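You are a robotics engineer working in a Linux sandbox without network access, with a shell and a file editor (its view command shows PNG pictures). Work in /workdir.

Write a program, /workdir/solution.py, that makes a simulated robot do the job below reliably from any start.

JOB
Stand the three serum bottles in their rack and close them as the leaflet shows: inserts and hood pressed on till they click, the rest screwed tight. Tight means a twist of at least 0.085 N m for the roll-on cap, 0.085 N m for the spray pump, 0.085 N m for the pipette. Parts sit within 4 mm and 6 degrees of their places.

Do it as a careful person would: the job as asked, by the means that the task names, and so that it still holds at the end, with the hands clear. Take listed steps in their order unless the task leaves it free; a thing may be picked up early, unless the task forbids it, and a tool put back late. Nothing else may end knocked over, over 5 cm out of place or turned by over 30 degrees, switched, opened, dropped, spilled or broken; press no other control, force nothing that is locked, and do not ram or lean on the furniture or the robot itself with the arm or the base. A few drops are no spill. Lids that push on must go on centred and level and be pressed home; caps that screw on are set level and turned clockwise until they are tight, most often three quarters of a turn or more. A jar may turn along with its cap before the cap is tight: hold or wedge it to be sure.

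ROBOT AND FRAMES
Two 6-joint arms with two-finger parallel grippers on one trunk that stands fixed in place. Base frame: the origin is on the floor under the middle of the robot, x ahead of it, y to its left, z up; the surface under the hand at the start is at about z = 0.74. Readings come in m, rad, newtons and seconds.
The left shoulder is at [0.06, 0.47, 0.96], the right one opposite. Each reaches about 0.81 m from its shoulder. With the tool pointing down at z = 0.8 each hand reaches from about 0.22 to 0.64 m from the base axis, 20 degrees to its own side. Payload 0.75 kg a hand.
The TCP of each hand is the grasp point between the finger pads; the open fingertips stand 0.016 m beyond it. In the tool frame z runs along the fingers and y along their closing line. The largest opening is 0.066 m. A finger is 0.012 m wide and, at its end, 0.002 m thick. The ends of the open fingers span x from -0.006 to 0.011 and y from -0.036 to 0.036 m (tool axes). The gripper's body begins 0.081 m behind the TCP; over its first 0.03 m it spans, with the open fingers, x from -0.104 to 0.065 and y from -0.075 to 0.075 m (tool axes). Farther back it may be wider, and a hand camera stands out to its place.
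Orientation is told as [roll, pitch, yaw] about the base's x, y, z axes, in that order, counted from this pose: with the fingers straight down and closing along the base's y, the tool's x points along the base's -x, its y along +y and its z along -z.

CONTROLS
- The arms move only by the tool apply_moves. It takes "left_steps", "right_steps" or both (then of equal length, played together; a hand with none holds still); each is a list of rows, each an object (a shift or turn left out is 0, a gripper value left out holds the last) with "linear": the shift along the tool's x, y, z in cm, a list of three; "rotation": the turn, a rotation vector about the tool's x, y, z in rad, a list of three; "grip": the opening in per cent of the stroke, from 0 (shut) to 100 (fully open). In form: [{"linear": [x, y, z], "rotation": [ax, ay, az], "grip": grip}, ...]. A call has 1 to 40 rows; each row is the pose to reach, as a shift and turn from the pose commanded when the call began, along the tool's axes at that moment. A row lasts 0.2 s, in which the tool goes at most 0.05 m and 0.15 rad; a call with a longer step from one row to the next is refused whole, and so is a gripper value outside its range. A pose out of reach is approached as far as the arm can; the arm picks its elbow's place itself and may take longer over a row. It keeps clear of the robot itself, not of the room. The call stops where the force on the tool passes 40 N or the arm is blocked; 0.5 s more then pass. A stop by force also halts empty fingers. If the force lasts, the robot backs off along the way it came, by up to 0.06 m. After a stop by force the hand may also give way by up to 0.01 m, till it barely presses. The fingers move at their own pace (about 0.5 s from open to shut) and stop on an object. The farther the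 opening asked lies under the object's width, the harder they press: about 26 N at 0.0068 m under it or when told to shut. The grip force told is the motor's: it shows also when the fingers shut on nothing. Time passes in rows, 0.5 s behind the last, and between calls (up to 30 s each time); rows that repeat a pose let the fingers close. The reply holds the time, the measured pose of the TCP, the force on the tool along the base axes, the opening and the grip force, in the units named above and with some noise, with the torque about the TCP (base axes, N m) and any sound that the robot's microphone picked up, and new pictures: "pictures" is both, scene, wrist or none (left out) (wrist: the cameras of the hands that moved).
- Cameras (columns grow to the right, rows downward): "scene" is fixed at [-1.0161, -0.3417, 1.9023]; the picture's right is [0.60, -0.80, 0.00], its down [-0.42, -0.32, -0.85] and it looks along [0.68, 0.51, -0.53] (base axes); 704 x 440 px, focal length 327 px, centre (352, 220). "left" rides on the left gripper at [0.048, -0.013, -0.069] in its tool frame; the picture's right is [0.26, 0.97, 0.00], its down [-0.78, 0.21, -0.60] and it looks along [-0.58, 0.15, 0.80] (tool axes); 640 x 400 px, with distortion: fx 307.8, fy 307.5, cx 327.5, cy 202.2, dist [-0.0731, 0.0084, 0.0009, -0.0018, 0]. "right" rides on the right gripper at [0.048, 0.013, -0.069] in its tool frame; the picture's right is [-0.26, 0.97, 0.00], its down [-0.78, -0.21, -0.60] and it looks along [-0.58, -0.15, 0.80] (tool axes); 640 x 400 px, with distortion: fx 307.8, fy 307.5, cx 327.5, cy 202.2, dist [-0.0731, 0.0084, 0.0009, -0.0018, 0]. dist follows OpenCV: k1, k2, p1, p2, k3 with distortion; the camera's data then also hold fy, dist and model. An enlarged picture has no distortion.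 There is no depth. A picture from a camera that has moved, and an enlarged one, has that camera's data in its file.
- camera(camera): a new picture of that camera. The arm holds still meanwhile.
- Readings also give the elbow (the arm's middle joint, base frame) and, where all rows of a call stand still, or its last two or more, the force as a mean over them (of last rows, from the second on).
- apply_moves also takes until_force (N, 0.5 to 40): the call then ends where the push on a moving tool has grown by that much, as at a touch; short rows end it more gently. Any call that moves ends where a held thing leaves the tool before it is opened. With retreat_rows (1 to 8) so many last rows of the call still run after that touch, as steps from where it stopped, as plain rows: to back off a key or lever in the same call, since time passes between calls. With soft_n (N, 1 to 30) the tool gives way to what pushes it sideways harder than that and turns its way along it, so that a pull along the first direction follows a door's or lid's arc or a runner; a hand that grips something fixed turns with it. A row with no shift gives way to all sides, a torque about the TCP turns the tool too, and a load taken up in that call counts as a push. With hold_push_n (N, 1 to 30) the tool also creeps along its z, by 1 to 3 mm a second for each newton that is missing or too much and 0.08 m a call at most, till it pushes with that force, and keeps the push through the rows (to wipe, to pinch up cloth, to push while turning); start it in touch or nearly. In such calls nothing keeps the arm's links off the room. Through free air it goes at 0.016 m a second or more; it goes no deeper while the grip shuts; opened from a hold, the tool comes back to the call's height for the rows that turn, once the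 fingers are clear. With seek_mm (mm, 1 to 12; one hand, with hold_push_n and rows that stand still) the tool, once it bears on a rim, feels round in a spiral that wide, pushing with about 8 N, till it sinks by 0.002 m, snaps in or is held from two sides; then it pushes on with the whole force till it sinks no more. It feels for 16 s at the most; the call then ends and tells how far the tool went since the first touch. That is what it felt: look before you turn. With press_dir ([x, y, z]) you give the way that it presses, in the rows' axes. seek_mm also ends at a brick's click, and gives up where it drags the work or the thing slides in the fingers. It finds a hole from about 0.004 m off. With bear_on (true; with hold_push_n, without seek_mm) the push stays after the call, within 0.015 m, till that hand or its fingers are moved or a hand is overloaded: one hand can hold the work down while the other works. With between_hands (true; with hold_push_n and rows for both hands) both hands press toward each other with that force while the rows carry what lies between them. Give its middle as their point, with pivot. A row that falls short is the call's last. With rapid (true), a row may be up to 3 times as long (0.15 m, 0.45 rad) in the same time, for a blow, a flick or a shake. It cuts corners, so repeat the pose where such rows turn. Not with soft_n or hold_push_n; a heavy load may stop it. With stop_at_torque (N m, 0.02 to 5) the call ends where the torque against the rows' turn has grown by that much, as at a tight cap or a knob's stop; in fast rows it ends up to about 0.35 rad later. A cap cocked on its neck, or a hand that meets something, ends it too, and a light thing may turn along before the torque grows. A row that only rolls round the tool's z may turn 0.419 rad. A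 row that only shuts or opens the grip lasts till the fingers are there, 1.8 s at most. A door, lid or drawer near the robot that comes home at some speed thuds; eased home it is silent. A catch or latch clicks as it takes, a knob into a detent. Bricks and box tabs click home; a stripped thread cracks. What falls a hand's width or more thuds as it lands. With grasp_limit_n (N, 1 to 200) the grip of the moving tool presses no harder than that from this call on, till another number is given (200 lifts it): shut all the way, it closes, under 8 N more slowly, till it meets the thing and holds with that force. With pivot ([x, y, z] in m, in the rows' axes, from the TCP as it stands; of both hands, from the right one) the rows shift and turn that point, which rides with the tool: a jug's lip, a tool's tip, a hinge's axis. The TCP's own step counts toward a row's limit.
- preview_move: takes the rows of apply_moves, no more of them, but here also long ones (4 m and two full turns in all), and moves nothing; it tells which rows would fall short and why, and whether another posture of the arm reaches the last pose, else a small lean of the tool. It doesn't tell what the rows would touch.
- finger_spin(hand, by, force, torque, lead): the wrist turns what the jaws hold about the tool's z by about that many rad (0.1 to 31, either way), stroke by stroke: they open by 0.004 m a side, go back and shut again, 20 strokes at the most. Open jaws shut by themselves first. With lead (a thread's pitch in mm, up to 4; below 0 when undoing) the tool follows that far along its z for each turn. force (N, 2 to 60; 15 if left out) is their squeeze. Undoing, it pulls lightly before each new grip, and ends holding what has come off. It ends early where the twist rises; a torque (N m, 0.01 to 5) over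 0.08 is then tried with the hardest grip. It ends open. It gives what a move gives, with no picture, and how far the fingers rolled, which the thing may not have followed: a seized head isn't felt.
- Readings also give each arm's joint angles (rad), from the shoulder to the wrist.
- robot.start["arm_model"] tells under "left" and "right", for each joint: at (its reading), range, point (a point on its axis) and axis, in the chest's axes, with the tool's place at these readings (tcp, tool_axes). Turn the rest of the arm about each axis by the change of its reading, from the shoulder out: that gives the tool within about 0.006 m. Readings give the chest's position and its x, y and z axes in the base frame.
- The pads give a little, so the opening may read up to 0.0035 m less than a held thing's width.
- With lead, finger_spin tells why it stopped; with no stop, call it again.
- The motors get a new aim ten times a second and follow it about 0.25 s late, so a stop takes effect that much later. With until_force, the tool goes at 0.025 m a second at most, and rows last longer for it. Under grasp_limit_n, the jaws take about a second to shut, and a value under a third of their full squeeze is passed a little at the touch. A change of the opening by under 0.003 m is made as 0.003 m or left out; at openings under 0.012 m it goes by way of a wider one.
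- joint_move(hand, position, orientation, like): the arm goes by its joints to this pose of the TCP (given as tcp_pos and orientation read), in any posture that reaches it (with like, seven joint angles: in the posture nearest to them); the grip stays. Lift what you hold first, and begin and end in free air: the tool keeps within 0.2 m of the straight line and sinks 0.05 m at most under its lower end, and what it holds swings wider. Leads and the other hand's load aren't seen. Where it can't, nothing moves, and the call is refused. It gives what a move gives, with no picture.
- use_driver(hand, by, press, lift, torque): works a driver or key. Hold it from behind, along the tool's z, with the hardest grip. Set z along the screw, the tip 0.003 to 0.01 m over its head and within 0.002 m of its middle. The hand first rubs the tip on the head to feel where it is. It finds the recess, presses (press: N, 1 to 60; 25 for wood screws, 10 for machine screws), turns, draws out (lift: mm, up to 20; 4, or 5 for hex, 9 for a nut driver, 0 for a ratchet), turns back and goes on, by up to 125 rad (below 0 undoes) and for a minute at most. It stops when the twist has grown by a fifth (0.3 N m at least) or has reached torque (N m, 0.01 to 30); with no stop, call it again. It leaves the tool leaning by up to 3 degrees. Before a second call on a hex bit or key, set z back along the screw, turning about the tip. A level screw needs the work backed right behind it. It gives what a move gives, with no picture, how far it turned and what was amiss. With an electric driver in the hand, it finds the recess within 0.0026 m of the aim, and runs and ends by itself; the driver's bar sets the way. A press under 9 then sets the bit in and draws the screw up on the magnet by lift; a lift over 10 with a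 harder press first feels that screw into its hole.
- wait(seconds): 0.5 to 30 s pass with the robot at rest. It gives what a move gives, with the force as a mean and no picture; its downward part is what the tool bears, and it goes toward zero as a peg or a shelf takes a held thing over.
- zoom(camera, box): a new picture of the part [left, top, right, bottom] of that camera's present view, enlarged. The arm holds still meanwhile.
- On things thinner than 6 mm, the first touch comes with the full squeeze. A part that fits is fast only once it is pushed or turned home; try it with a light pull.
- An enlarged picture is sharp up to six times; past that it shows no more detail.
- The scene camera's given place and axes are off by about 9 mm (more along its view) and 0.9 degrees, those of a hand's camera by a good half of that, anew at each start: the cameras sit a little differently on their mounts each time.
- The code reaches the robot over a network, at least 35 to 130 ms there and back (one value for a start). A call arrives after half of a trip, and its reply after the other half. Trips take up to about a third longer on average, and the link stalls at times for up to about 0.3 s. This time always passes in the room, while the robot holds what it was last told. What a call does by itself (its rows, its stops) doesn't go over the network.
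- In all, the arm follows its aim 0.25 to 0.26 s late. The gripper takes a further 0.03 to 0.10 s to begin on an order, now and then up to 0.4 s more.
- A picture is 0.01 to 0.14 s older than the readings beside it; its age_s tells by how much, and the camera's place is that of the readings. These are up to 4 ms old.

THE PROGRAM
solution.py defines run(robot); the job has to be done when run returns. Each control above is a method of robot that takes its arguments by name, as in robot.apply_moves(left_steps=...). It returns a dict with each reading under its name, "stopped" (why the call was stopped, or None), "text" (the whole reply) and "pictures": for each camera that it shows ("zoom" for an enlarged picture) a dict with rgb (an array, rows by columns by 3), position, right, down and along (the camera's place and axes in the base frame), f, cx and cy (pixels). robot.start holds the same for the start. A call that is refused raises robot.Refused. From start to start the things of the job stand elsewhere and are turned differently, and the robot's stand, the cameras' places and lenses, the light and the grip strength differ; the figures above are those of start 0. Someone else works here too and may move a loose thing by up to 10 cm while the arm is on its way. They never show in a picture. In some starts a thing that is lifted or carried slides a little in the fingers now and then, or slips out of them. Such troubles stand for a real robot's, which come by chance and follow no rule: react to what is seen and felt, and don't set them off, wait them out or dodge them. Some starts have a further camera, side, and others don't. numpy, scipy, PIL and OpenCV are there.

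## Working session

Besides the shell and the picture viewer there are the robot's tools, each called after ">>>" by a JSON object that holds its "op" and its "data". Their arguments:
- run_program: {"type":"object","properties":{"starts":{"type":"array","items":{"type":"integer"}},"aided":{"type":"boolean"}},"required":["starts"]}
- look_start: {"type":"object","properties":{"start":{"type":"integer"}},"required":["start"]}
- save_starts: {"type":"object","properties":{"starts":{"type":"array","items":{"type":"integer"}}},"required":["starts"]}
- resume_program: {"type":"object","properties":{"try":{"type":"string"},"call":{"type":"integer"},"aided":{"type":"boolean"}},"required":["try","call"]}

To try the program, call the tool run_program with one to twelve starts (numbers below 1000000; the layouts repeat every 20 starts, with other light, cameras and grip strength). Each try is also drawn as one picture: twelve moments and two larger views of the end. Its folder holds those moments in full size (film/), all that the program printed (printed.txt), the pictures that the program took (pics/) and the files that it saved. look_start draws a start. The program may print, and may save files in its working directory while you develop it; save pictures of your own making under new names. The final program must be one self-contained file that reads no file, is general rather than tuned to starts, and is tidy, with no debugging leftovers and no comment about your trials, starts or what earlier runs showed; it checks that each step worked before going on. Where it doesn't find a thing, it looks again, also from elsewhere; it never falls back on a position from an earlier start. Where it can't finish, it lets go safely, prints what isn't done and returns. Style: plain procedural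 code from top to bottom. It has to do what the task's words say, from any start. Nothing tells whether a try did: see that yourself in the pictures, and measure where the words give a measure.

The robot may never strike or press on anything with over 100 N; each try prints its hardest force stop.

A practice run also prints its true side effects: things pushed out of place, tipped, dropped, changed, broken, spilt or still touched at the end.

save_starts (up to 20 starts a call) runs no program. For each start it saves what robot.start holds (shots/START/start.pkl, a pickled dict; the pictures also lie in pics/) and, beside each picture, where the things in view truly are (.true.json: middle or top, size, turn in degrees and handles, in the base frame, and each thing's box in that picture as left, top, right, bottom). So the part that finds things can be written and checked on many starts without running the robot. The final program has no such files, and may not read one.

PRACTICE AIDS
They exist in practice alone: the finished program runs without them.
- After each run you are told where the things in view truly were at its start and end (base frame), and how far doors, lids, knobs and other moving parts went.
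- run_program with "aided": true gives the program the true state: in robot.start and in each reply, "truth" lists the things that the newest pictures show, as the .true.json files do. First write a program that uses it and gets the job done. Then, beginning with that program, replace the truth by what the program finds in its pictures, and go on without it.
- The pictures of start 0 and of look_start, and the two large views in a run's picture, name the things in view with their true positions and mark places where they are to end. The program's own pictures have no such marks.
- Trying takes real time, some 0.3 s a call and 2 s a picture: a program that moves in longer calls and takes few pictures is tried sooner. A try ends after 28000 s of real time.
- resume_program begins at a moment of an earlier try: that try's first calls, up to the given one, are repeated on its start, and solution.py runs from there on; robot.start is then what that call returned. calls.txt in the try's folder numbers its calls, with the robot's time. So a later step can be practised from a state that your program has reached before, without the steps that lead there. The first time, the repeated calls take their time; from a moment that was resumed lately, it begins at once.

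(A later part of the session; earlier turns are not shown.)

>>> {"op": "run_program", "data": {"starts": [131,132,133,134,135,136,137,138,139,140,141,142]}}

```text
start 131: the program ran to its end; ended at 2047 s after 1145 calls; force stops 0; side effects: none; picture: runs/043_start131/film.png
truly, at the start (base frame, m): bottle rack middle [0.487, -0.223, 0.757], turned -90.0 degrees; lemon serum bottle middle [0.311, -0.248, 0.776], turned -148.0 degrees; rose serum bottle middle [0.466, -0.03, 0.776], turned 88.0 degrees; turmeric serum bottle middle [0.322, -0.124, 0.776], turned 174.0 degrees; roller ball middle [0.399, -0.026, 0.749], turned -15.0 degrees; roll-on cap middle [0.574, -0.383, 0.753], turned -55.0 degrees; pump hood middle [0.352, -0.372, 0.753], turned -31.0 degrees; neck wiper middle [0.37, -0.243, 0.746], turned -146.0 degrees; pipette middle [0.591, -0.275, 0.753], turned -94.0 degrees; honey pot middle [0.35, 0.065, 0.766], turned -90.0 degrees; juice beaker middle [0.35, 0.145, 0.765], turned -90.0 degrees; flour pot middle [0.44, 0.065, 0.763], turned -90.0 degrees; strainer middle [0.45, 0.145, 0.75], turned -90.0 degrees; pipette block middle [0.46, -0.44, 0.766], turned -90.0 degrees; cork stopper middle [0.525, 0.065, 0.75], turned -90.0 degrees; cut lemon middle [0.325, 0.25, 0.757], turned -90.0 degrees
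truly, at the end (base frame, m): bottle rack middle [0.487, -0.223, 0.757], turned -90.0 degrees; lemon serum bottle middle [0.487, -0.163, 0.788], turned -93.0 degrees; rose serum bottle middle [0.487, -0.223, 0.788], turned -2.0 degrees; turmeric serum bottle middle [0.486, -0.283, 0.788], turned 177.0 degrees; roller ball middle [0.487, -0.163, 0.828], turned 89.0 degrees; roll-on cap middle [0.487, -0.163, 0.827], turned 117.0 degrees; spray pump middle [0.487, -0.223, 0.807], turned -174.0 degrees; pump hood middle [0.487, -0.223, 0.841], turned -17.0 degrees; neck wiper middle [0.486, -0.283, 0.822], turned -149.0 degrees; pipette middle [0.486, -0.283, 0.811], turned -48.0 degrees; pipette block middle [0.46, -0.44, 0.766], turned -90.0 degrees; mask board middle [0.475, 0.35, 0.76], turned -90.0 degrees; cut lemon middle [0.325, 0.25, 0.757], turned -90.0 degrees; paste bowl middle [0.445, 0.59, 0.764], turned -90.0 degrees; round brush middle [0.575, 0.563, 0.81], turned -90.0 degrees; juice beaker middle [0.35, 0.145, 0.765], turned -90.0 degrees
The cap is tight, at about 0.28 N m.
The pump is tight, at about 0.34 N m.
The pipette is tight, at about 0.33 N m.
All three bottles stand closed in the rack.

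start 132: the program ran to its end; ended at 2166 s after 1261 calls; force stops 0; side effects: none; picture: runs/043_start132/film.png
truly, at the start (base frame, m): bottle rack middle [0.566, -0.173, 0.757], turned 82.0 degrees; lemon serum bottle middle [0.422, 0.101, 0.776], turned 71.0 degrees; rose serum bottle middle [0.464, -0.031, 0.776], turned 75.0 degrees; turmeric serum bottle middle [0.324, -0.013, 0.776], turned -37.0 degrees; roll-on cap middle [0.545, 0.001, 0.753], turned -139.0 degrees; spray pump middle [0.407, -0.13, 0.753], turned 27.0 degrees; pump hood middle [0.474, 0.056, 0.753], turned 152.0 degrees; neck wiper middle [0.343, -0.244, 0.746], turned 61.0 degrees; pipette middle [0.403, -0.04, 0.753], turned -65.0 degrees; honey pot middle [0.35, 0.165, 0.766], turned -90.0 degrees; pipette block middle [0.46, -0.34, 0.766], turned -90.0 degrees; flour pot middle [0.44, 0.165, 0.763], turned -90.0 degrees; juice beaker middle [0.35, 0.245, 0.765], turned -90.0 degrees; cork stopper middle [0.525, 0.165, 0.75], turned -90.0 degrees; strainer middle [0.45, 0.245, 0.75], turned -90.0 degrees; reamer cone middle [0.55, 0.245, 0.764], turned -90.0 degrees
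truly, at the end (base frame, m): bottle rack middle [0.566, -0.172, 0.757], turned 82.0 degrees; lemon serum bottle middle [0.557, -0.232, 0.788], turned 171.0 degrees; rose serum bottle middle [0.566, -0.172, 0.788], turned -8.0 degrees; turmeric serum bottle middle [0.574, -0.113, 0.788], turned -101.0 degrees; roll-on cap middle [0.557, -0.232, 0.827], turned -77.0 degrees; spray pump middle [0.566, -0.172, 0.807], turned 149.0 degrees; pump hood middle [0.566, -0.172, 0.841], turned 140.0 degrees; pipette middle [0.574, -0.113, 0.811], turned 157.0 degrees; stirring spoon middle [0.331, 0.54, 0.761], turned -90.0 degrees; cut lemon middle [0.325, 0.35, 0.757], turned -90.0 degrees; spoon rest middle [0.33, 0.545, 0.747], turned -90.0 degrees; pipette block middle [0.46, -0.34, 0.766], turned -90.0 degrees; mask board middle [0.475, 0.45, 0.76], turned -90.0 degrees; juice beaker middle [0.35, 0.245, 0.765], turned -90.0 degrees; strainer middle [0.45, 0.245, 0.75], turned -90.0 degrees; honey pot middle [0.35, 0.165, 0.766], turned -90.0 degrees
The cap is tight, at about 0.31 N m.
The pump is tight, at about 0.33 N m.
The pipette is tight, at about 0.34 N m.
All three bottles stand closed in the rack.

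start 133: the program ran to its end; ended at 2409 s after 1371 calls; force stops 0; side effects: none; picture: runs/043_start133/film.png
truly, at the start (base frame, m): bottle rack middle [0.47, -0.17, 0.757], turned -90.0 degrees; lemon serum bottle middle [0.346, -0.404, 0.776], turned 173.0 degrees; rose serum bottle middle [0.55, -0.019, 0.776], turned -32.0 degrees; turmeric serum bottle middle [0.367, -0.184, 0.776], turned -89.0 degrees; roller ball middle [0.337, 0.02, 0.749], turned 174.0 degrees; roll-on cap middle [0.553, -0.157, 0.753], turned -8.0 degrees; spray pump middle [0.377, -0.277, 0.753], turned 2.0 degrees; pump hood middle [0.565, -0.309, 0.753], turned 110.0 degrees; pipette middle [0.291, -0.26, 0.753], turned -72.0 degrees; honey pot middle [0.35, 0.165, 0.766], turned -90.0 degrees; flour pot middle [0.44, 0.165, 0.763], turned -90.0 degrees; juice beaker middle [0.35, 0.245, 0.765], turned -90.0 degrees; cork stopper middle [0.525, 0.165, 0.75], turned -90.0 degrees; strainer middle [0.45, 0.245, 0.75], turned -90.0 degrees; pipette block middle [0.46, -0.34, 0.766], turned -90.0 degrees; reamer cone middle [0.55, 0.245, 0.764], turned -90.0 degrees
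truly, at the end (base frame, m): bottle rack middle [0.47, -0.17, 0.757], turned -90.0 degrees; lemon serum bottle middle [0.47, -0.11, 0.788], turned -93.0 degrees; rose serum bottle middle [0.47, -0.17, 0.788], turned -92.0 degrees; turmeric serum bottle middle [0.47, -0.23, 0.788], turned -3.0 degrees; roller ball middle [0.47, -0.11, 0.828], turned 143.0 degrees; roll-on cap middle [0.47, -0.11, 0.827], turned -60.0 degrees; spray pump middle [0.47, -0.17, 0.807], turned -173.0 degrees; pump hood middle [0.47, -0.17, 0.841], turned -72.0 degrees; neck wiper middle [0.47, -0.23, 0.822], turned 121.0 degrees; pipette middle [0.47, -0.23, 0.811], turned -48.0 degrees; stirring spoon middle [0.331, 0.54, 0.761], turned -90.0 degrees; cut lemon middle [0.325, 0.35, 0.757], turned -90.0 degrees; pipette block middle [0.46, -0.34, 0.766], turned -90.0 degrees; spoon rest middle [0.33, 0.545, 0.747], turned -90.0 degrees; mask board middle [0.475, 0.45, 0.76], turned -90.0 degrees; juice beaker middle [0.35, 0.245, 0.765], turned -90.0 degrees
The roller has slipped out of the fingers.
The cap does not go into its place.
The cap has slipped out of the fingers.
The cap is tight, at about 0.30 N m.
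The pump is tight, at about 0.33 N m.
The pipette is tight, at about 0.33 N m.
All three bottles stand closed in the rack.

start 134: the program ran to its end; ended at 2976 s after 1574 calls; force stops 0; side effects: none; picture: runs/043_start134/film.png
truly, at the start (base frame, m): bottle rack middle [0.623, -0.153, 0.757], turned 116.0 degrees; lemon serum bottle middle [0.647, -0.017, 0.776], turned -96.0 degrees; rose serum bottle middle [0.46, 0.086, 0.776], turned -35.0 degrees; turmeric serum bottle middle [0.616, 0.082, 0.776], turned -51.0 degrees; roller ball middle [0.415, 0.029, 0.749], turned -115.0 degrees; roll-on cap middle [0.486, 0.029, 0.753], turned 163.0 degrees; spray pump middle [0.461, -0.252, 0.753], turned 153.0 degrees; pump hood middle [0.647, -0.392, 0.753], turned 20.0 degrees; neck wiper middle [0.474, -0.106, 0.746], turned 4.0 degrees; pipette middle [0.405, -0.035, 0.753], turned 2.0 degrees; honey pot middle [0.45, 0.165, 0.766], turned -90.0 degrees; juice beaker middle [0.45, 0.245, 0.765], turned -90.0 degrees; flour pot middle [0.54, 0.165, 0.763], turned -90.0 degrees; pipette block middle [0.56, -0.34, 0.766], turned -90.0 degrees; strainer middle [0.55, 0.245, 0.75], turned -90.0 degrees; cut lemon middle [0.425, 0.35, 0.757], turned -90.0 degrees
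truly, at the end (base frame, m): bottle rack middle [0.622, -0.154, 0.757], turned 115.0 degrees; lemon serum bottle middle [0.647, -0.208, 0.788], turned -68.0 degrees; rose serum bottle middle [0.621, -0.154, 0.788], turned -66.0 degrees; turmeric serum bottle middle [0.596, -0.099, 0.788], turned -68.0 degrees; roller ball middle [0.647, -0.208, 0.828], turned -115.0 degrees; roll-on cap middle [0.647, -0.208, 0.827], turned -95.0 degrees; spray pump middle [0.621, -0.154, 0.807], turned -171.0 degrees; pump hood middle [0.621, -0.154, 0.841], turned -31.0 degrees; neck wiper middle [0.596, -0.099, 0.822], turned -3.0 degrees; pipette middle [0.596, -0.099, 0.811], turned 145.0 degrees; cut lemon middle [0.425, 0.35, 0.757], turned -90.0 degrees; spoon rest middle [0.43, 0.545, 0.747], turned -90.0 degrees; pipette block middle [0.56, -0.34, 0.766], turned -90.0 degrees; mask board middle [0.575, 0.45, 0.76], turned -90.0 degrees; honey pot middle [0.45, 0.165, 0.766], turned -90.0 degrees
The cap is tight, at about 0.23 N m.
The pump is tight, at about 0.33 N m.
The hood can neither be taken nor pushed clear.
The hood can neither be taken nor pushed clear.
The pipette is tight, at about 0.36 N m.
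All three bottles stand closed in the rack.

start 135: the program ran to its end; ended at 2247 s after 1236 calls; force stops 0; side effects: none; picture: runs/043_start135/film.png
truly, at the start (base frame, m): bottle rack middle [0.483, -0.123, 0.757], turned -85.0 degrees; lemon serum bottle middle [0.402, 0.033, 0.776], turned 77.0 degrees; rose serum bottle middle [0.35, -0.248, 0.776], turned 102.0 degrees; turmeric serum bottle middle [0.518, 0.048, 0.776], turned 39.0 degrees; roll-on cap middle [0.53, -0.275, 0.753], turned -117.0 degrees; spray pump middle [0.368, -0.13, 0.753], turned 58.0 degrees; pump hood middle [0.324, -0.327, 0.753], turned 76.0 degrees; pipette middle [0.326, -0.385, 0.753], turned 8.0 degrees; honey pot middle [0.35, 0.165, 0.766], turned -90.0 degrees; flour pot middle [0.44, 0.165, 0.763], turned -90.0 degrees; juice beaker middle [0.35, 0.245, 0.765], turned -90.0 degrees; cork stopper middle [0.525, 0.165, 0.75], turned -90.0 degrees; strainer middle [0.45, 0.245, 0.75], turned -90.0 degrees; pipette block middle [0.46, -0.34, 0.766], turned -90.0 degrees; reamer cone middle [0.55, 0.245, 0.764], turned -90.0 degrees; cut lemon middle [0.325, 0.35, 0.757], turned -90.0 degrees
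truly, at the end (base frame, m): bottle rack middle [0.482, -0.123, 0.757], turned -85.0 degrees; lemon serum bottle middle [0.477, -0.063, 0.788], turned 92.0 degrees; rose serum bottle middle [0.482, -0.123, 0.788], turned 93.0 degrees; turmeric serum bottle middle [0.487, -0.182, 0.788], turned 3.0 degrees; roller ball middle [0.477, -0.063, 0.828], turned 167.0 degrees; roll-on cap middle [0.477, -0.063, 0.827], turned -61.0 degrees; spray pump middle [0.482, -0.123, 0.807], turned 173.0 degrees; pump hood middle [0.482, -0.123, 0.841], turned 79.0 degrees; neck wiper middle [0.487, -0.182, 0.822], turned 30.0 degrees; pipette middle [0.487, -0.182, 0.811], turned -32.0 degrees; cut lemon middle [0.325, 0.35, 0.757], turned -90.0 degrees; pipette block middle [0.46, -0.34, 0.766], turned -90.0 degrees; spoon rest middle [0.33, 0.545, 0.747], turned -90.0 degrees; mask board middle [0.475, 0.45, 0.76], turned -90.0 degrees; juice beaker middle [0.35, 0.245, 0.765], turned -90.0 degrees; strainer middle [0.45, 0.245, 0.75], turned -90.0 degrees
The cap is tight, at about 0.32 N m.
The pump is tight, at about 0.34 N m.
The pipette is tight, at about 0.37 N m.
All three bottles stand closed in the rack.

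start 136: the program ran to its end; ended at 2094 s after 1106 calls; force stops 0; side effects: none; picture: runs/043_start136/film.png
truly, at the start (base frame, m): bottle rack middle [0.471, -0.193, 0.757], turned -92.0 degrees; lemon serum bottle middle [0.321, -0.041, 0.776], turned -89.0 degrees; rose serum bottle middle [0.46, 0.046, 0.776], turned 27.0 degrees; turmeric serum bottle middle [0.564, -0.036, 0.776], turned -17.0 degrees; roll-on cap middle [0.395, -0.113, 0.753], turned -26.0 degrees; pump hood middle [0.599, -0.148, 0.753], turned -92.0 degrees; neck wiper middle [0.41, -0.035, 0.746], turned 128.0 degrees; pipette middle [0.449, -0.45, 0.753], turned 122.0 degrees; honey pot middle [0.35, 0.165, 0.766], turned -90.0 degrees; pipette block middle [0.46, -0.34, 0.766], turned -90.0 degrees; flour pot middle [0.44, 0.165, 0.763], turned -90.0 degrees; juice beaker middle [0.35, 0.245, 0.765], turned -90.0 degrees; cork stopper middle [0.525, 0.165, 0.75], turned -90.0 degrees; strainer middle [0.45, 0.245, 0.75], turned -90.0 degrees; reamer cone middle [0.55, 0.245, 0.764], turned -90.0 degrees; cut lemon middle [0.325, 0.35, 0.757], turned -90.0 degrees
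truly, at the end (base frame, m): bottle rack middle [0.471, -0.193, 0.757], turned -92.0 degrees; lemon serum bottle middle [0.473, -0.133, 0.788], turned -94.0 degrees; rose serum bottle middle [0.471, -0.193, 0.788], turned -4.0 degrees; turmeric serum bottle middle [0.469, -0.253, 0.788], turned 85.0 degrees; roll-on cap middle [0.473, -0.133, 0.827], turned -62.0 degrees; spray pump middle [0.471, -0.193, 0.807], turned -102.0 degrees; pump hood middle [0.471, -0.193, 0.841], turned -78.0 degrees; pipette middle [0.469, -0.253, 0.811], turned -60.0 degrees; pipette block middle [0.46, -0.34, 0.766], turned -90.0 degrees; mask board middle [0.475, 0.45, 0.76], turned -90.0 degrees; strainer middle [0.45, 0.245, 0.75], turned -90.0 degrees; honey pot middle [0.35, 0.165, 0.766], turned -90.0 degrees; paste bowl middle [0.445, 0.69, 0.764], turned -90.0 degrees; round brush middle [0.575, 0.663, 0.81], turned -90.0 degrees; reamer cone middle [0.55, 0.245, 0.764], turned -90.0 degrees; flour pot middle [0.44, 0.165, 0.763], turned -90.0 degrees
The cap is tight, at about 0.33 N m.
The pump is tight, at about 0.36 N m.
The pipette is tight, at about 0.33 N m.
All three bottles stand closed in the rack.

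start 137: the program ran to its end; ended at 2240 s after 1222 calls; force stops 0; side effects: none; picture: runs/043_start137/film.png
truly, at the start (base frame, m): bottle rack middle [0.498, -0.195, 0.757], turned -180.0 degrees; lemon serum bottle middle [0.536, -0.1, 0.776], turned 70.0 degrees; rose serum bottle middle [0.434, -0.078, 0.776], turned 113.0 degrees; turmeric serum bottle middle [0.315, -0.174, 0.776], turned -17.0 degrees; roller ball middle [0.313, -0.098, 0.749], turned -145.0 degrees; roll-on cap middle [0.427, -0.45, 0.753], turned 115.0 degrees; spray pump middle [0.34, -0.239, 0.753], turned 169.0 degrees; pump hood middle [0.439, 0.013, 0.753], turned -54.0 degrees; neck wiper middle [0.291, 0.05, 0.746], turned -169.0 degrees; pipette middle [0.516, -0.015, 0.753], turned 93.0 degrees; honey pot middle [0.35, 0.165, 0.766], turned -90.0 degrees; flour pot middle [0.44, 0.165, 0.763], turned -90.0 degrees; pipette block middle [0.46, -0.34, 0.766], turned -90.0 degrees; juice beaker middle [0.35, 0.245, 0.765], turned -90.0 degrees; cork stopper middle [0.525, 0.165, 0.75], turned -90.0 degrees; strainer middle [0.45, 0.245, 0.75], turned -90.0 degrees
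truly, at the end (base frame, m): bottle rack middle [0.498, -0.195, 0.757], turned 180.0 degrees; lemon serum bottle middle [0.558, -0.196, 0.788], turned -3.0 degrees; rose serum bottle middle [0.499, -0.195, 0.788], turned 88.0 degrees; turmeric serum bottle middle [0.438, -0.195, 0.788], turned -93.0 degrees; roll-on cap middle [0.558, -0.196, 0.827], turned -53.0 degrees; spray pump middle [0.499, -0.195, 0.807], turned 112.0 degrees; pump hood middle [0.499, -0.195, 0.841], turned -68.0 degrees; neck wiper middle [0.438, -0.195, 0.822], turned 166.0 degrees; pipette middle [0.438, -0.195, 0.811], turned 109.0 degrees; stirring spoon middle [0.331, 0.54, 0.761], turned -90.0 degrees; cut lemon middle [0.325, 0.35, 0.757], turned -90.0 degrees; pipette block middle [0.46, -0.34, 0.766], turned -90.0 degrees; spoon rest middle [0.33, 0.545, 0.747], turned -90.0 degrees; mask board middle [0.475, 0.45, 0.76], turned -90.0 degrees; strainer middle [0.45, 0.245, 0.75], turned -90.0 degrees; honey pot middle [0.35, 0.165, 0.766], turned -90.0 degrees
The cap is no longer where it was.
The cap is tight, at about 0.34 N m.
The pump is tight, at about 0.36 N m.
The pipette is tight, at about 0.35 N m.
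All three bottles stand closed in the rack.

start 138: the program ran to its end; ended at 2561 s after 1343 calls; force stops 0; side effects: none; picture: runs/043_start138/film.png
truly, at the start (base frame, m): bottle rack middle [0.468, 0.055, 0.757], turned 178.0 degrees; lemon serum bottle middle [0.308, -0.312, 0.776], turned -6.0 degrees; rose serum bottle middle [0.382, -0.136, 0.776], turned 46.0 degrees; turmeric serum bottle middle [0.36, -0.031, 0.776], turned 40.0 degrees; roll-on cap middle [0.466, -0.166, 0.753], turned 160.0 degrees; pump hood middle [0.452, -0.103, 0.753], turned -47.0 degrees; neck wiper middle [0.395, -0.263, 0.746], turned -124.0 degrees; pipette middle [0.516, -0.244, 0.753], turned 29.0 degrees; honey pot middle [0.3, 0.165, 0.766], turned -90.0 degrees; flour pot middle [0.39, 0.165, 0.763], turned -90.0 degrees; juice beaker middle [0.3, 0.245, 0.765], turned -90.0 degrees; cork stopper middle [0.475, 0.165, 0.75], turned -90.0 degrees; strainer middle [0.4, 0.245, 0.75], turned -90.0 degrees; pipette block middle [0.41, -0.34, 0.766], turned -90.0 degrees; reamer cone middle [0.5, 0.245, 0.764], turned -90.0 degrees; cut lemon middle [0.275, 0.35, 0.757], turned -90.0 degrees
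truly, at the end (base frame, m): bottle rack middle [0.468, 0.055, 0.757], turned 178.0 degrees; lemon serum bottle middle [0.528, 0.053, 0.788], turned 176.0 degrees; rose serum bottle middle [0.468, 0.055, 0.788], turned -2.0 degrees; turmeric serum bottle middle [0.408, 0.057, 0.788], turned 85.0 degrees; spray pump middle [0.468, 0.055, 0.807], turned -84.0 degrees; pump hood middle [0.468, 0.055, 0.841], turned 9.0 degrees; pipette middle [0.408, 0.057, 0.811], turned 52.0 degrees; pipette block middle [0.41, -0.34, 0.766], turned -90.0 degrees; cut lemon middle [0.275, 0.35, 0.757], turned -90.0 degrees; mask board middle [0.425, 0.45, 0.76], turned -90.0 degrees; spoon rest middle [0.28, 0.545, 0.747], turned -90.0 degrees; juice beaker middle [0.3, 0.245, 0.765], turned -90.0 degrees; strainer middle [0.4, 0.245, 0.75], turned -90.0 degrees; reamer cone middle [0.5, 0.245, 0.764], turned -90.0 degrees; round brush middle [0.525, 0.663, 0.81], turned -90.0 degrees; honey pot middle [0.3, 0.165, 0.766], turned -90.0 degrees
The cap is tight, at about 0.33 N m.
The pump is tight, at about 0.35 N m.
The pipette has slipped out of the fingers.
The pipette is tight, at about 0.33 N m.
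All three bottles stand closed in the rack.

start 139: the program ran to its end; ended at 2069 s after 1134 calls; force stops 0; side effects: none; picture: runs/043_start139/film.png
truly, at the start (base frame, m): bottle rack middle [0.47, -0.22, 0.757], turned -90.0 degrees; lemon serum bottle middle [0.434, -0.064, 0.776], turned 53.0 degrees; rose serum bottle middle [0.513, -0.006, 0.776], turned 110.0 degrees; turmeric serum bottle middle [0.379, -0.157, 0.776], turned -64.0 degrees; roller ball middle [0.429, 0.024, 0.749], turned 134.0 degrees; roll-on cap middle [0.545, -0.323, 0.753], turned 114.0 degrees; spray pump middle [0.321, -0.248, 0.753], turned -67.0 degrees; pump hood middle [0.577, -0.204, 0.753], turned -36.0 degrees; neck wiper middle [0.325, -0.062, 0.746], turned -54.0 degrees; pipette middle [0.366, -0.504, 0.753], turned -57.0 degrees; honey pot middle [0.35, 0.115, 0.766], turned -90.0 degrees; flour pot middle [0.44, 0.115, 0.763], turned -90.0 degrees; pipette block middle [0.46, -0.39, 0.766], turned -90.0 degrees; juice beaker middle [0.35, 0.195, 0.765], turned -90.0 degrees; cork stopper middle [0.525, 0.115, 0.75], turned -90.0 degrees; strainer middle [0.45, 0.195, 0.75], turned -90.0 degrees
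truly, at the end (base frame, m): bottle rack middle [0.47, -0.22, 0.757], turned -90.0 degrees; lemon serum bottle middle [0.47, -0.16, 0.788], turned 88.0 degrees; rose serum bottle middle [0.47, -0.22, 0.788], turned 88.0 degrees; turmeric serum bottle middle [0.47, -0.28, 0.788], turned -3.0 degrees; roller ball middle [0.47, -0.16, 0.828], turned 27.0 degrees; roll-on cap middle [0.47, -0.16, 0.827], turned -38.0 degrees; spray pump middle [0.47, -0.22, 0.807], turned 178.0 degrees; pump hood middle [0.47, -0.22, 0.841], turned -52.0 degrees; pipette middle [0.47, -0.28, 0.811], turned -47.0 degrees; stirring spoon middle [0.33, 0.49, 0.761], turned -90.0 degrees; spoon rest middle [0.33, 0.495, 0.747], turned -90.0 degrees; pipette block middle [0.46, -0.39, 0.766], turned -90.0 degrees; cut lemon middle [0.325, 0.301, 0.757], turned -90.0 degrees; mask board middle [0.475, 0.4, 0.76], turned -90.0 degrees; paste bowl middle [0.445, 0.64, 0.764], turned -90.0 degrees; juice beaker middle [0.35, 0.195, 0.765], turned -90.0 degrees
The roller is no longer where it was.
The cap is tight, at about 0.35 N m.
The pump is tight, at about 0.35 N m.
The pipette is tight, at about 0.35 N m.
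All three bottles stand closed in the rack.

start 140: the program ran to its end; ended at 2777 s after 1495 calls; force stops 0; side effects: none; picture: runs/043_start140/film.png
truly, at the start (base frame, m): bottle rack middle [0.594, -0.198, 0.757], turned 148.0 degrees; rose serum bottle middle [0.456, -0.215, 0.776], turned 6.0 degrees; turmeric serum bottle middle [0.576, -0.033, 0.776], turned 145.0 degrees; roller ball middle [0.435, -0.26, 0.749], turned 10.0 degrees; spray pump middle [0.399, -0.103, 0.753], turned 169.0 degrees; pump hood middle [0.403, -0.329, 0.753], turned -41.0 degrees; pipette middle [0.653, -0.415, 0.753], turned 30.0 degrees; stirring spoon middle [0.431, 0.54, 0.761], turned -90.0 degrees; spoon rest middle [0.43, 0.545, 0.747], turned -90.0 degrees; paste bowl middle [0.545, 0.69, 0.764], turned -90.0 degrees; pipette block middle [0.56, -0.34, 0.766], turned -90.0 degrees; round brush middle [0.675, 0.663, 0.81], turned -90.0 degrees; mask board middle [0.575, 0.45, 0.76], turned -90.0 degrees; cut lemon middle [0.425, 0.35, 0.757], turned -90.0 degrees; tool block middle [0.675, 0.695, 0.76], turned -90.0 degrees; juice beaker middle [0.45, 0.245, 0.765], turned -90.0 degrees
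truly, at the end (base frame, m): bottle rack middle [0.593, -0.199, 0.757], turned 147.0 degrees; turmeric serum bottle middle [0.543, -0.166, 0.788], turned 144.0 degrees; roll-on cap middle [0.643, -0.232, 0.827], turned -100.0 degrees; spray pump middle [0.593, -0.199, 0.807], turned 122.0 degrees; pipette middle [0.543, -0.166, 0.811], turned 154.0 degrees; spoon rest middle [0.43, 0.545, 0.747], turned -90.0 degrees; juice beaker middle [0.45, 0.245, 0.765], turned -90.0 degrees; pipette block middle [0.56, -0.34, 0.766], turned -90.0 degrees; mask board middle [0.575, 0.45, 0.76], turned -90.0 degrees; honey pot middle [0.45, 0.165, 0.766], turned -90.0 degrees
The cap is tight, at about 0.25 N m.
The pump is tight, at about 0.31 N m.
The pipette is tight, at about 0.33 N m.
All three bottles stand closed in the rack.

start 141: the program ran to its end; ended at 2242 s after 1259 calls; force stops 0; side effects: none; picture: runs/043_start141/film.png
truly, at the start (base frame, m): bottle rack middle [0.52, -0.01, 0.757], turned 74.0 degrees; lemon serum bottle middle [0.588, -0.154, 0.776], turned -24.0 degrees; rose serum bottle middle [0.407, -0.106, 0.776], turned 147.0 degrees; turmeric serum bottle middle [0.587, -0.282, 0.776], turned 100.0 degrees; roller ball middle [0.342, -0.102, 0.749], turned 142.0 degrees; roll-on cap middle [0.282, -0.231, 0.753], turned -54.0 degrees; spray pump middle [0.39, -0.242, 0.753], turned 140.0 degrees; pump hood middle [0.425, -0.038, 0.753], turned 159.0 degrees; neck wiper middle [0.32, -0.166, 0.746], turned 10.0 degrees; pipette middle [0.373, -0.43, 0.753], turned 55.0 degrees; honey pot middle [0.35, 0.165, 0.766], turned -90.0 degrees; flour pot middle [0.44, 0.165, 0.763], turned -90.0 degrees; juice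 beaker middle [0.35, 0.245, 0.765], turned -90.0 degrees; cork stopper middle [0.525, 0.165, 0.75], turned -90.0 degrees; pipette block middle [0.46, -0.34, 0.766], turned -90.0 degrees; strainer middle [0.45, 0.245, 0.75], turned -90.0 degrees
truly, at the end (base frame, m): bottle rack middle [0.519, -0.011, 0.757], turned 73.0 degrees; lemon serum bottle middle [0.502, -0.068, 0.788], turned -19.0 degrees; rose serum bottle middle [0.519, -0.011, 0.788], turned 72.0 degrees; turmeric serum bottle middle [0.536, 0.047, 0.788], turned 160.0 degrees; roll-on cap middle [0.502, -0.068, 0.827], turned -77.0 degrees; spray pump middle [0.519, -0.011, 0.807], turned 180.0 degrees; pump hood middle [0.519, -0.011, 0.841], turned 156.0 degrees; pipette middle [0.536, 0.047, 0.811], turned 95.0 degrees; cut lemon middle [0.325, 0.351, 0.757], turned -90.0 degrees; pipette block middle [0.46, -0.34, 0.766], turned -90.0 degrees; spoon rest middle [0.33, 0.545, 0.747], turned -90.0 degrees; mask board middle [0.475, 0.45, 0.76], turned -90.0 degrees; juice beaker middle [0.35, 0.245, 0.765], turned -90.0 degrees; strainer middle [0.45, 0.245, 0.75], turned -90.0 degrees; honey pot middle [0.35, 0.165, 0.766], turned -90.0 degrees; paste bowl middle [0.445, 0.69, 0.764], turned -90.0 degrees
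The cap is tight, at about 0.27 N m.
The pump is tight, at about 0.36 N m.
The pipette is tight, at about 0.37 N m.
All three bottles stand closed in the rack.

start 142: the program ran to its end; ended at 1975 s after 1072 calls; force stops 0; side effects: none; picture: runs/043_start142/film.png
truly, at the start (base frame, m): bottle rack middle [0.451, -0.126, 0.757], turned 95.0 degrees; lemon serum bottle middle [0.534, -0.083, 0.776], turned 173.0 degrees; rose serum bottle middle [0.487, 0.017, 0.776], turned 109.0 degrees; turmeric serum bottle middle [0.312, -0.165, 0.776], turned 172.0 degrees; roller ball middle [0.579, -0.028, 0.749], turned 48.0 degrees; roll-on cap middle [0.583, -0.189, 0.753], turned 36.0 degrees; spray pump middle [0.31, -0.058, 0.753], turned 128.0 degrees; pump hood middle [0.406, -0.412, 0.753], turned -9.0 degrees; neck wiper middle [0.347, -0.268, 0.746], turned -7.0 degrees; pipette middle [0.396, 0.016, 0.753], turned 176.0 degrees; honey pot middle [0.35, 0.165, 0.766], turned -90.0 degrees; flour pot middle [0.44, 0.165, 0.763], turned -90.0 degrees; juice beaker middle [0.35, 0.245, 0.765], turned -90.0 degrees; cork stopper middle [0.525, 0.165, 0.75], turned -90.0 degrees; pipette block middle [0.46, -0.34, 0.766], turned -90.0 degrees; strainer middle [0.45, 0.245, 0.75], turned -90.0 degrees
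truly, at the end (base frame, m): bottle rack middle [0.451, -0.126, 0.757], turned 94.0 degrees; lemon serum bottle middle [0.456, -0.186, 0.788], turned -178.0 degrees; rose serum bottle middle [0.451, -0.126, 0.788], turned 93.0 degrees; turmeric serum bottle middle [0.447, -0.066, 0.788], turned -178.0 degrees; roller ball middle [0.456, -0.186, 0.828], turned -41.0 degrees; roll-on cap middle [0.456, -0.186, 0.827], turned -31.0 degrees; spray pump middle [0.451, -0.126, 0.807], turned 160.0 degrees; pump hood middle [0.451, -0.126, 0.841], turned -19.0 degrees; pipette middle [0.447, -0.066, 0.811], turned 151.0 degrees; cut lemon middle [0.325, 0.35, 0.757], turned -90.0 degrees; spoon rest middle [0.33, 0.545, 0.747], turned -90.0 degrees; pipette block middle [0.46, -0.34, 0.766], turned -90.0 degrees; mask board middle [0.475, 0.45, 0.76], turned -90.0 degrees; juice beaker middle [0.35, 0.245, 0.765], turned -90.0 degrees; strainer middle [0.45, 0.245, 0.75], turned -90.0 degrees; honey pot middle [0.35, 0.165, 0.766], turned -90.0 degrees
The cap is tight, at about 0.34 N m.
The pump is tight, at about 0.36 N m.
The pipette is tight, at about 0.34 N m.
All three bottles stand closed in the rack.
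```

View /workdir/runs/043_start140/film.png

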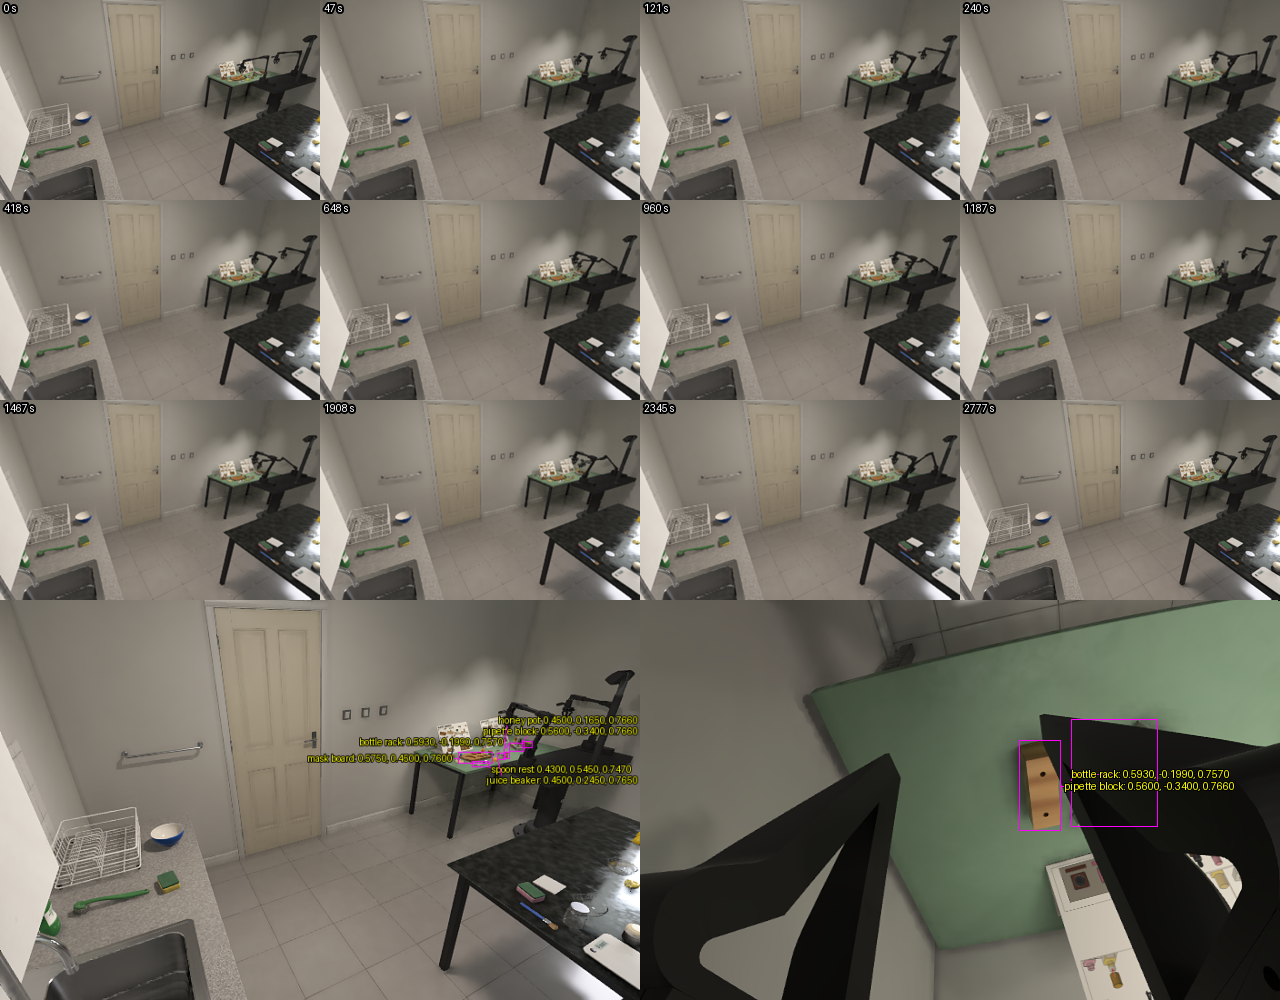

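```bash
cd /workdir; ls runs/043_start140 runs/043_start140/film; ls runs/043_start140/pics | tail -12; ls runs/043_start138/pics | tail -5; tail -5 runs/043_start140/calls.txt | cut -c1-200
```

```text
runs/043_start140:
calls.txt
film
film.png
pics
printed.txt
solution.py

runs/043_start140/film:
00_0s.png
01_47s.png
02_121s.png
03_240s.png
04_418s.png
05_648s.png
06_960s.png
07_1187s.png
08_1467s.png
09_1908s.png
10_2345s.png
11_2777s.png
991_right.json
991_right.png
992_zoom.json
992_zoom.png
993_zoom.json
993_zoom.png
995_right.json
995_right.png
996_zoom.json
996_zoom.png
997_zoom.json
997_zoom.png
993_right.png
994_zoom.json
994_zoom.png
995_zoom.json
995_zoom.png
1491 2766.2 s apply_moves
1492 2766.3 s zoom
1493 2767.7 s apply_moves
1494 2769.1 s apply_moves
1495 2776.7 s apply_moves
```

```bash
cd /workdir; cat > dev/ends.py <<'E'
import sys,glob,cv2,json,os,numpy as np
run=int(sys.argv[1]); T=[]
for d in sorted(glob.glob('/workdir/runs/%03d_start*'%run)):
    P=sorted([p for p in glob.glob(d+'/pics/*.png') if 'zoom' not in p and 'scene' not in p and 'side' not in p],key=lambda p:int(os.path.basename(p).split('_')[0]))
    p=P[-int(sys.argv[2]) if len(sys.argv)>2 else -1]
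    im=cv2.imread(p); im=cv2.resize(im[0:400,60:580],(416,320))
    cv2.putText(im,d[-3:]+' '+os.path.basename(p),(4,16),0,0.5,(0,255,255),1); T.append(im)
while len(T)%4: T.append(np.zeros_like(T[0]))
cv2.imwrite('/tmp/a.png',np.vstack([np.hstack(T[i:i+4]) for i in range(0,len(T),4)]))
E
python3 dev/ends.py 43
```

```text
(no output)
```

View /tmp/a.png

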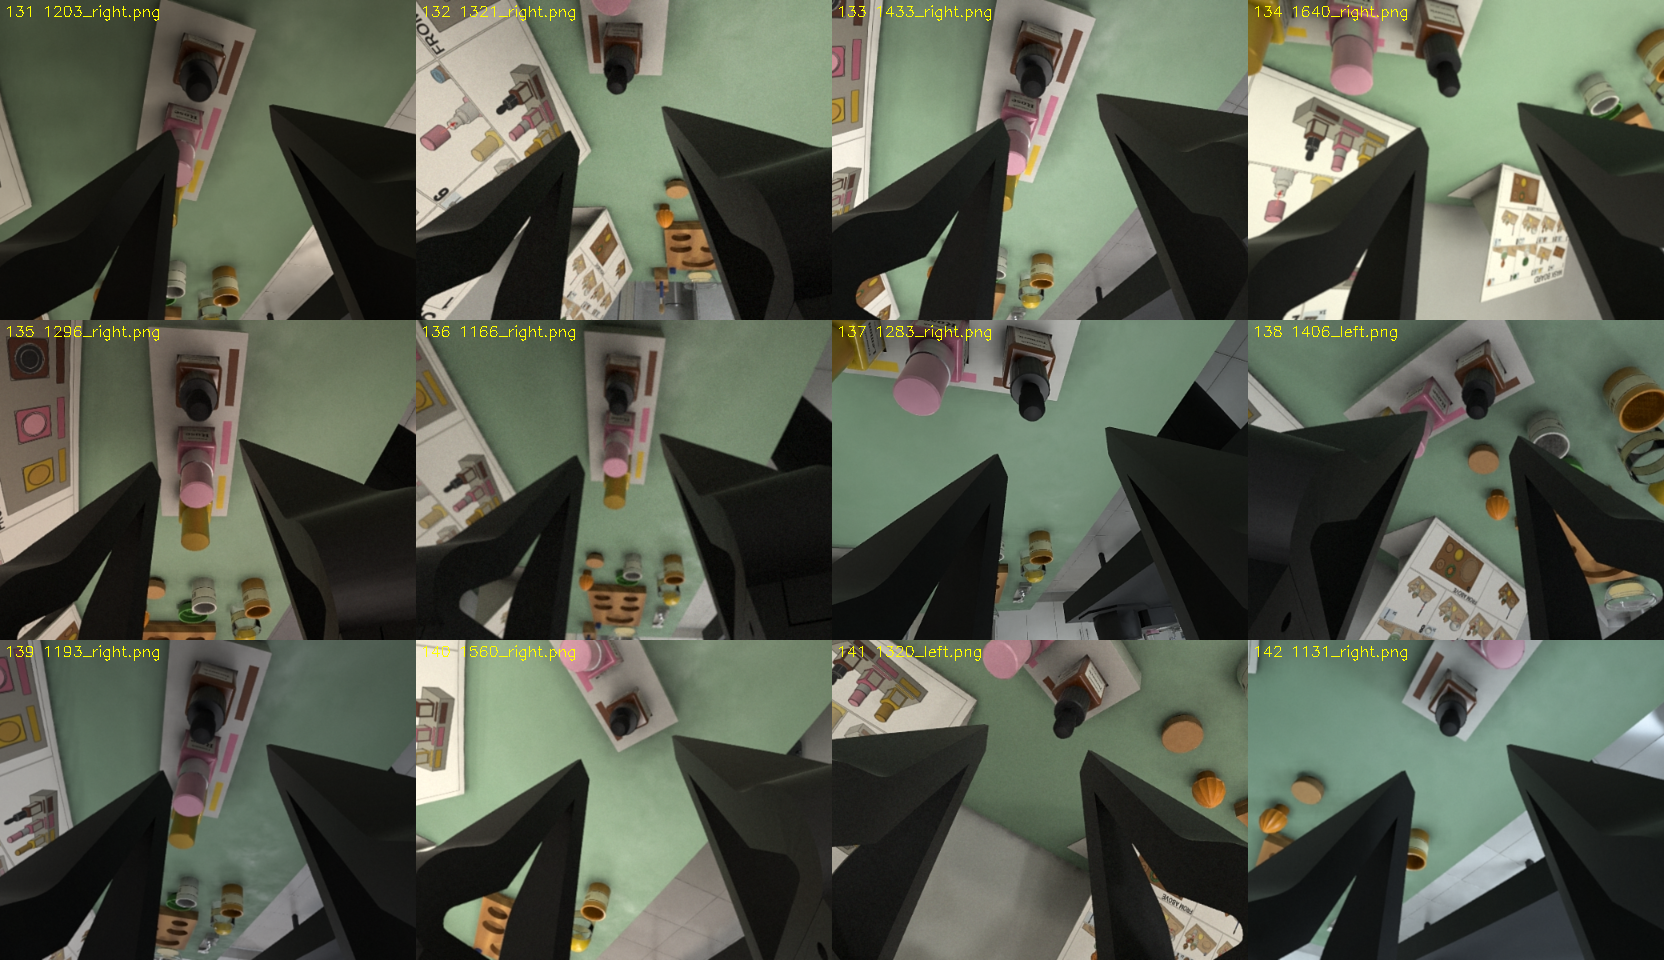

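```bash
cd /workdir; python3 - <<'E'
import glob,cv2,os,numpy as np
T=[]
for st in (138,140):
    d='/workdir/runs/043_start%d'%st
    P=sorted([p for p in glob.glob(d+'/pics/*.png') if 'zoom' not in p and 'scene' not in p and 'side' not in p],key=lambda p:int(os.path.basename(p).split('_')[0]))
    for p in P[-9:-1]:
        im=cv2.resize(cv2.imread(p),(416,260)); cv2.putText(im,d[-3:]+' '+os.path.basename(p),(4,16),0,0.5,(0,255,255),1); T.append(im)
cv2.imwrite('/tmp/a.png',np.vstack([np.hstack(T[i:i+4]) for i in range(0,len(T),4)]))
E
```

```text
(no output)
```

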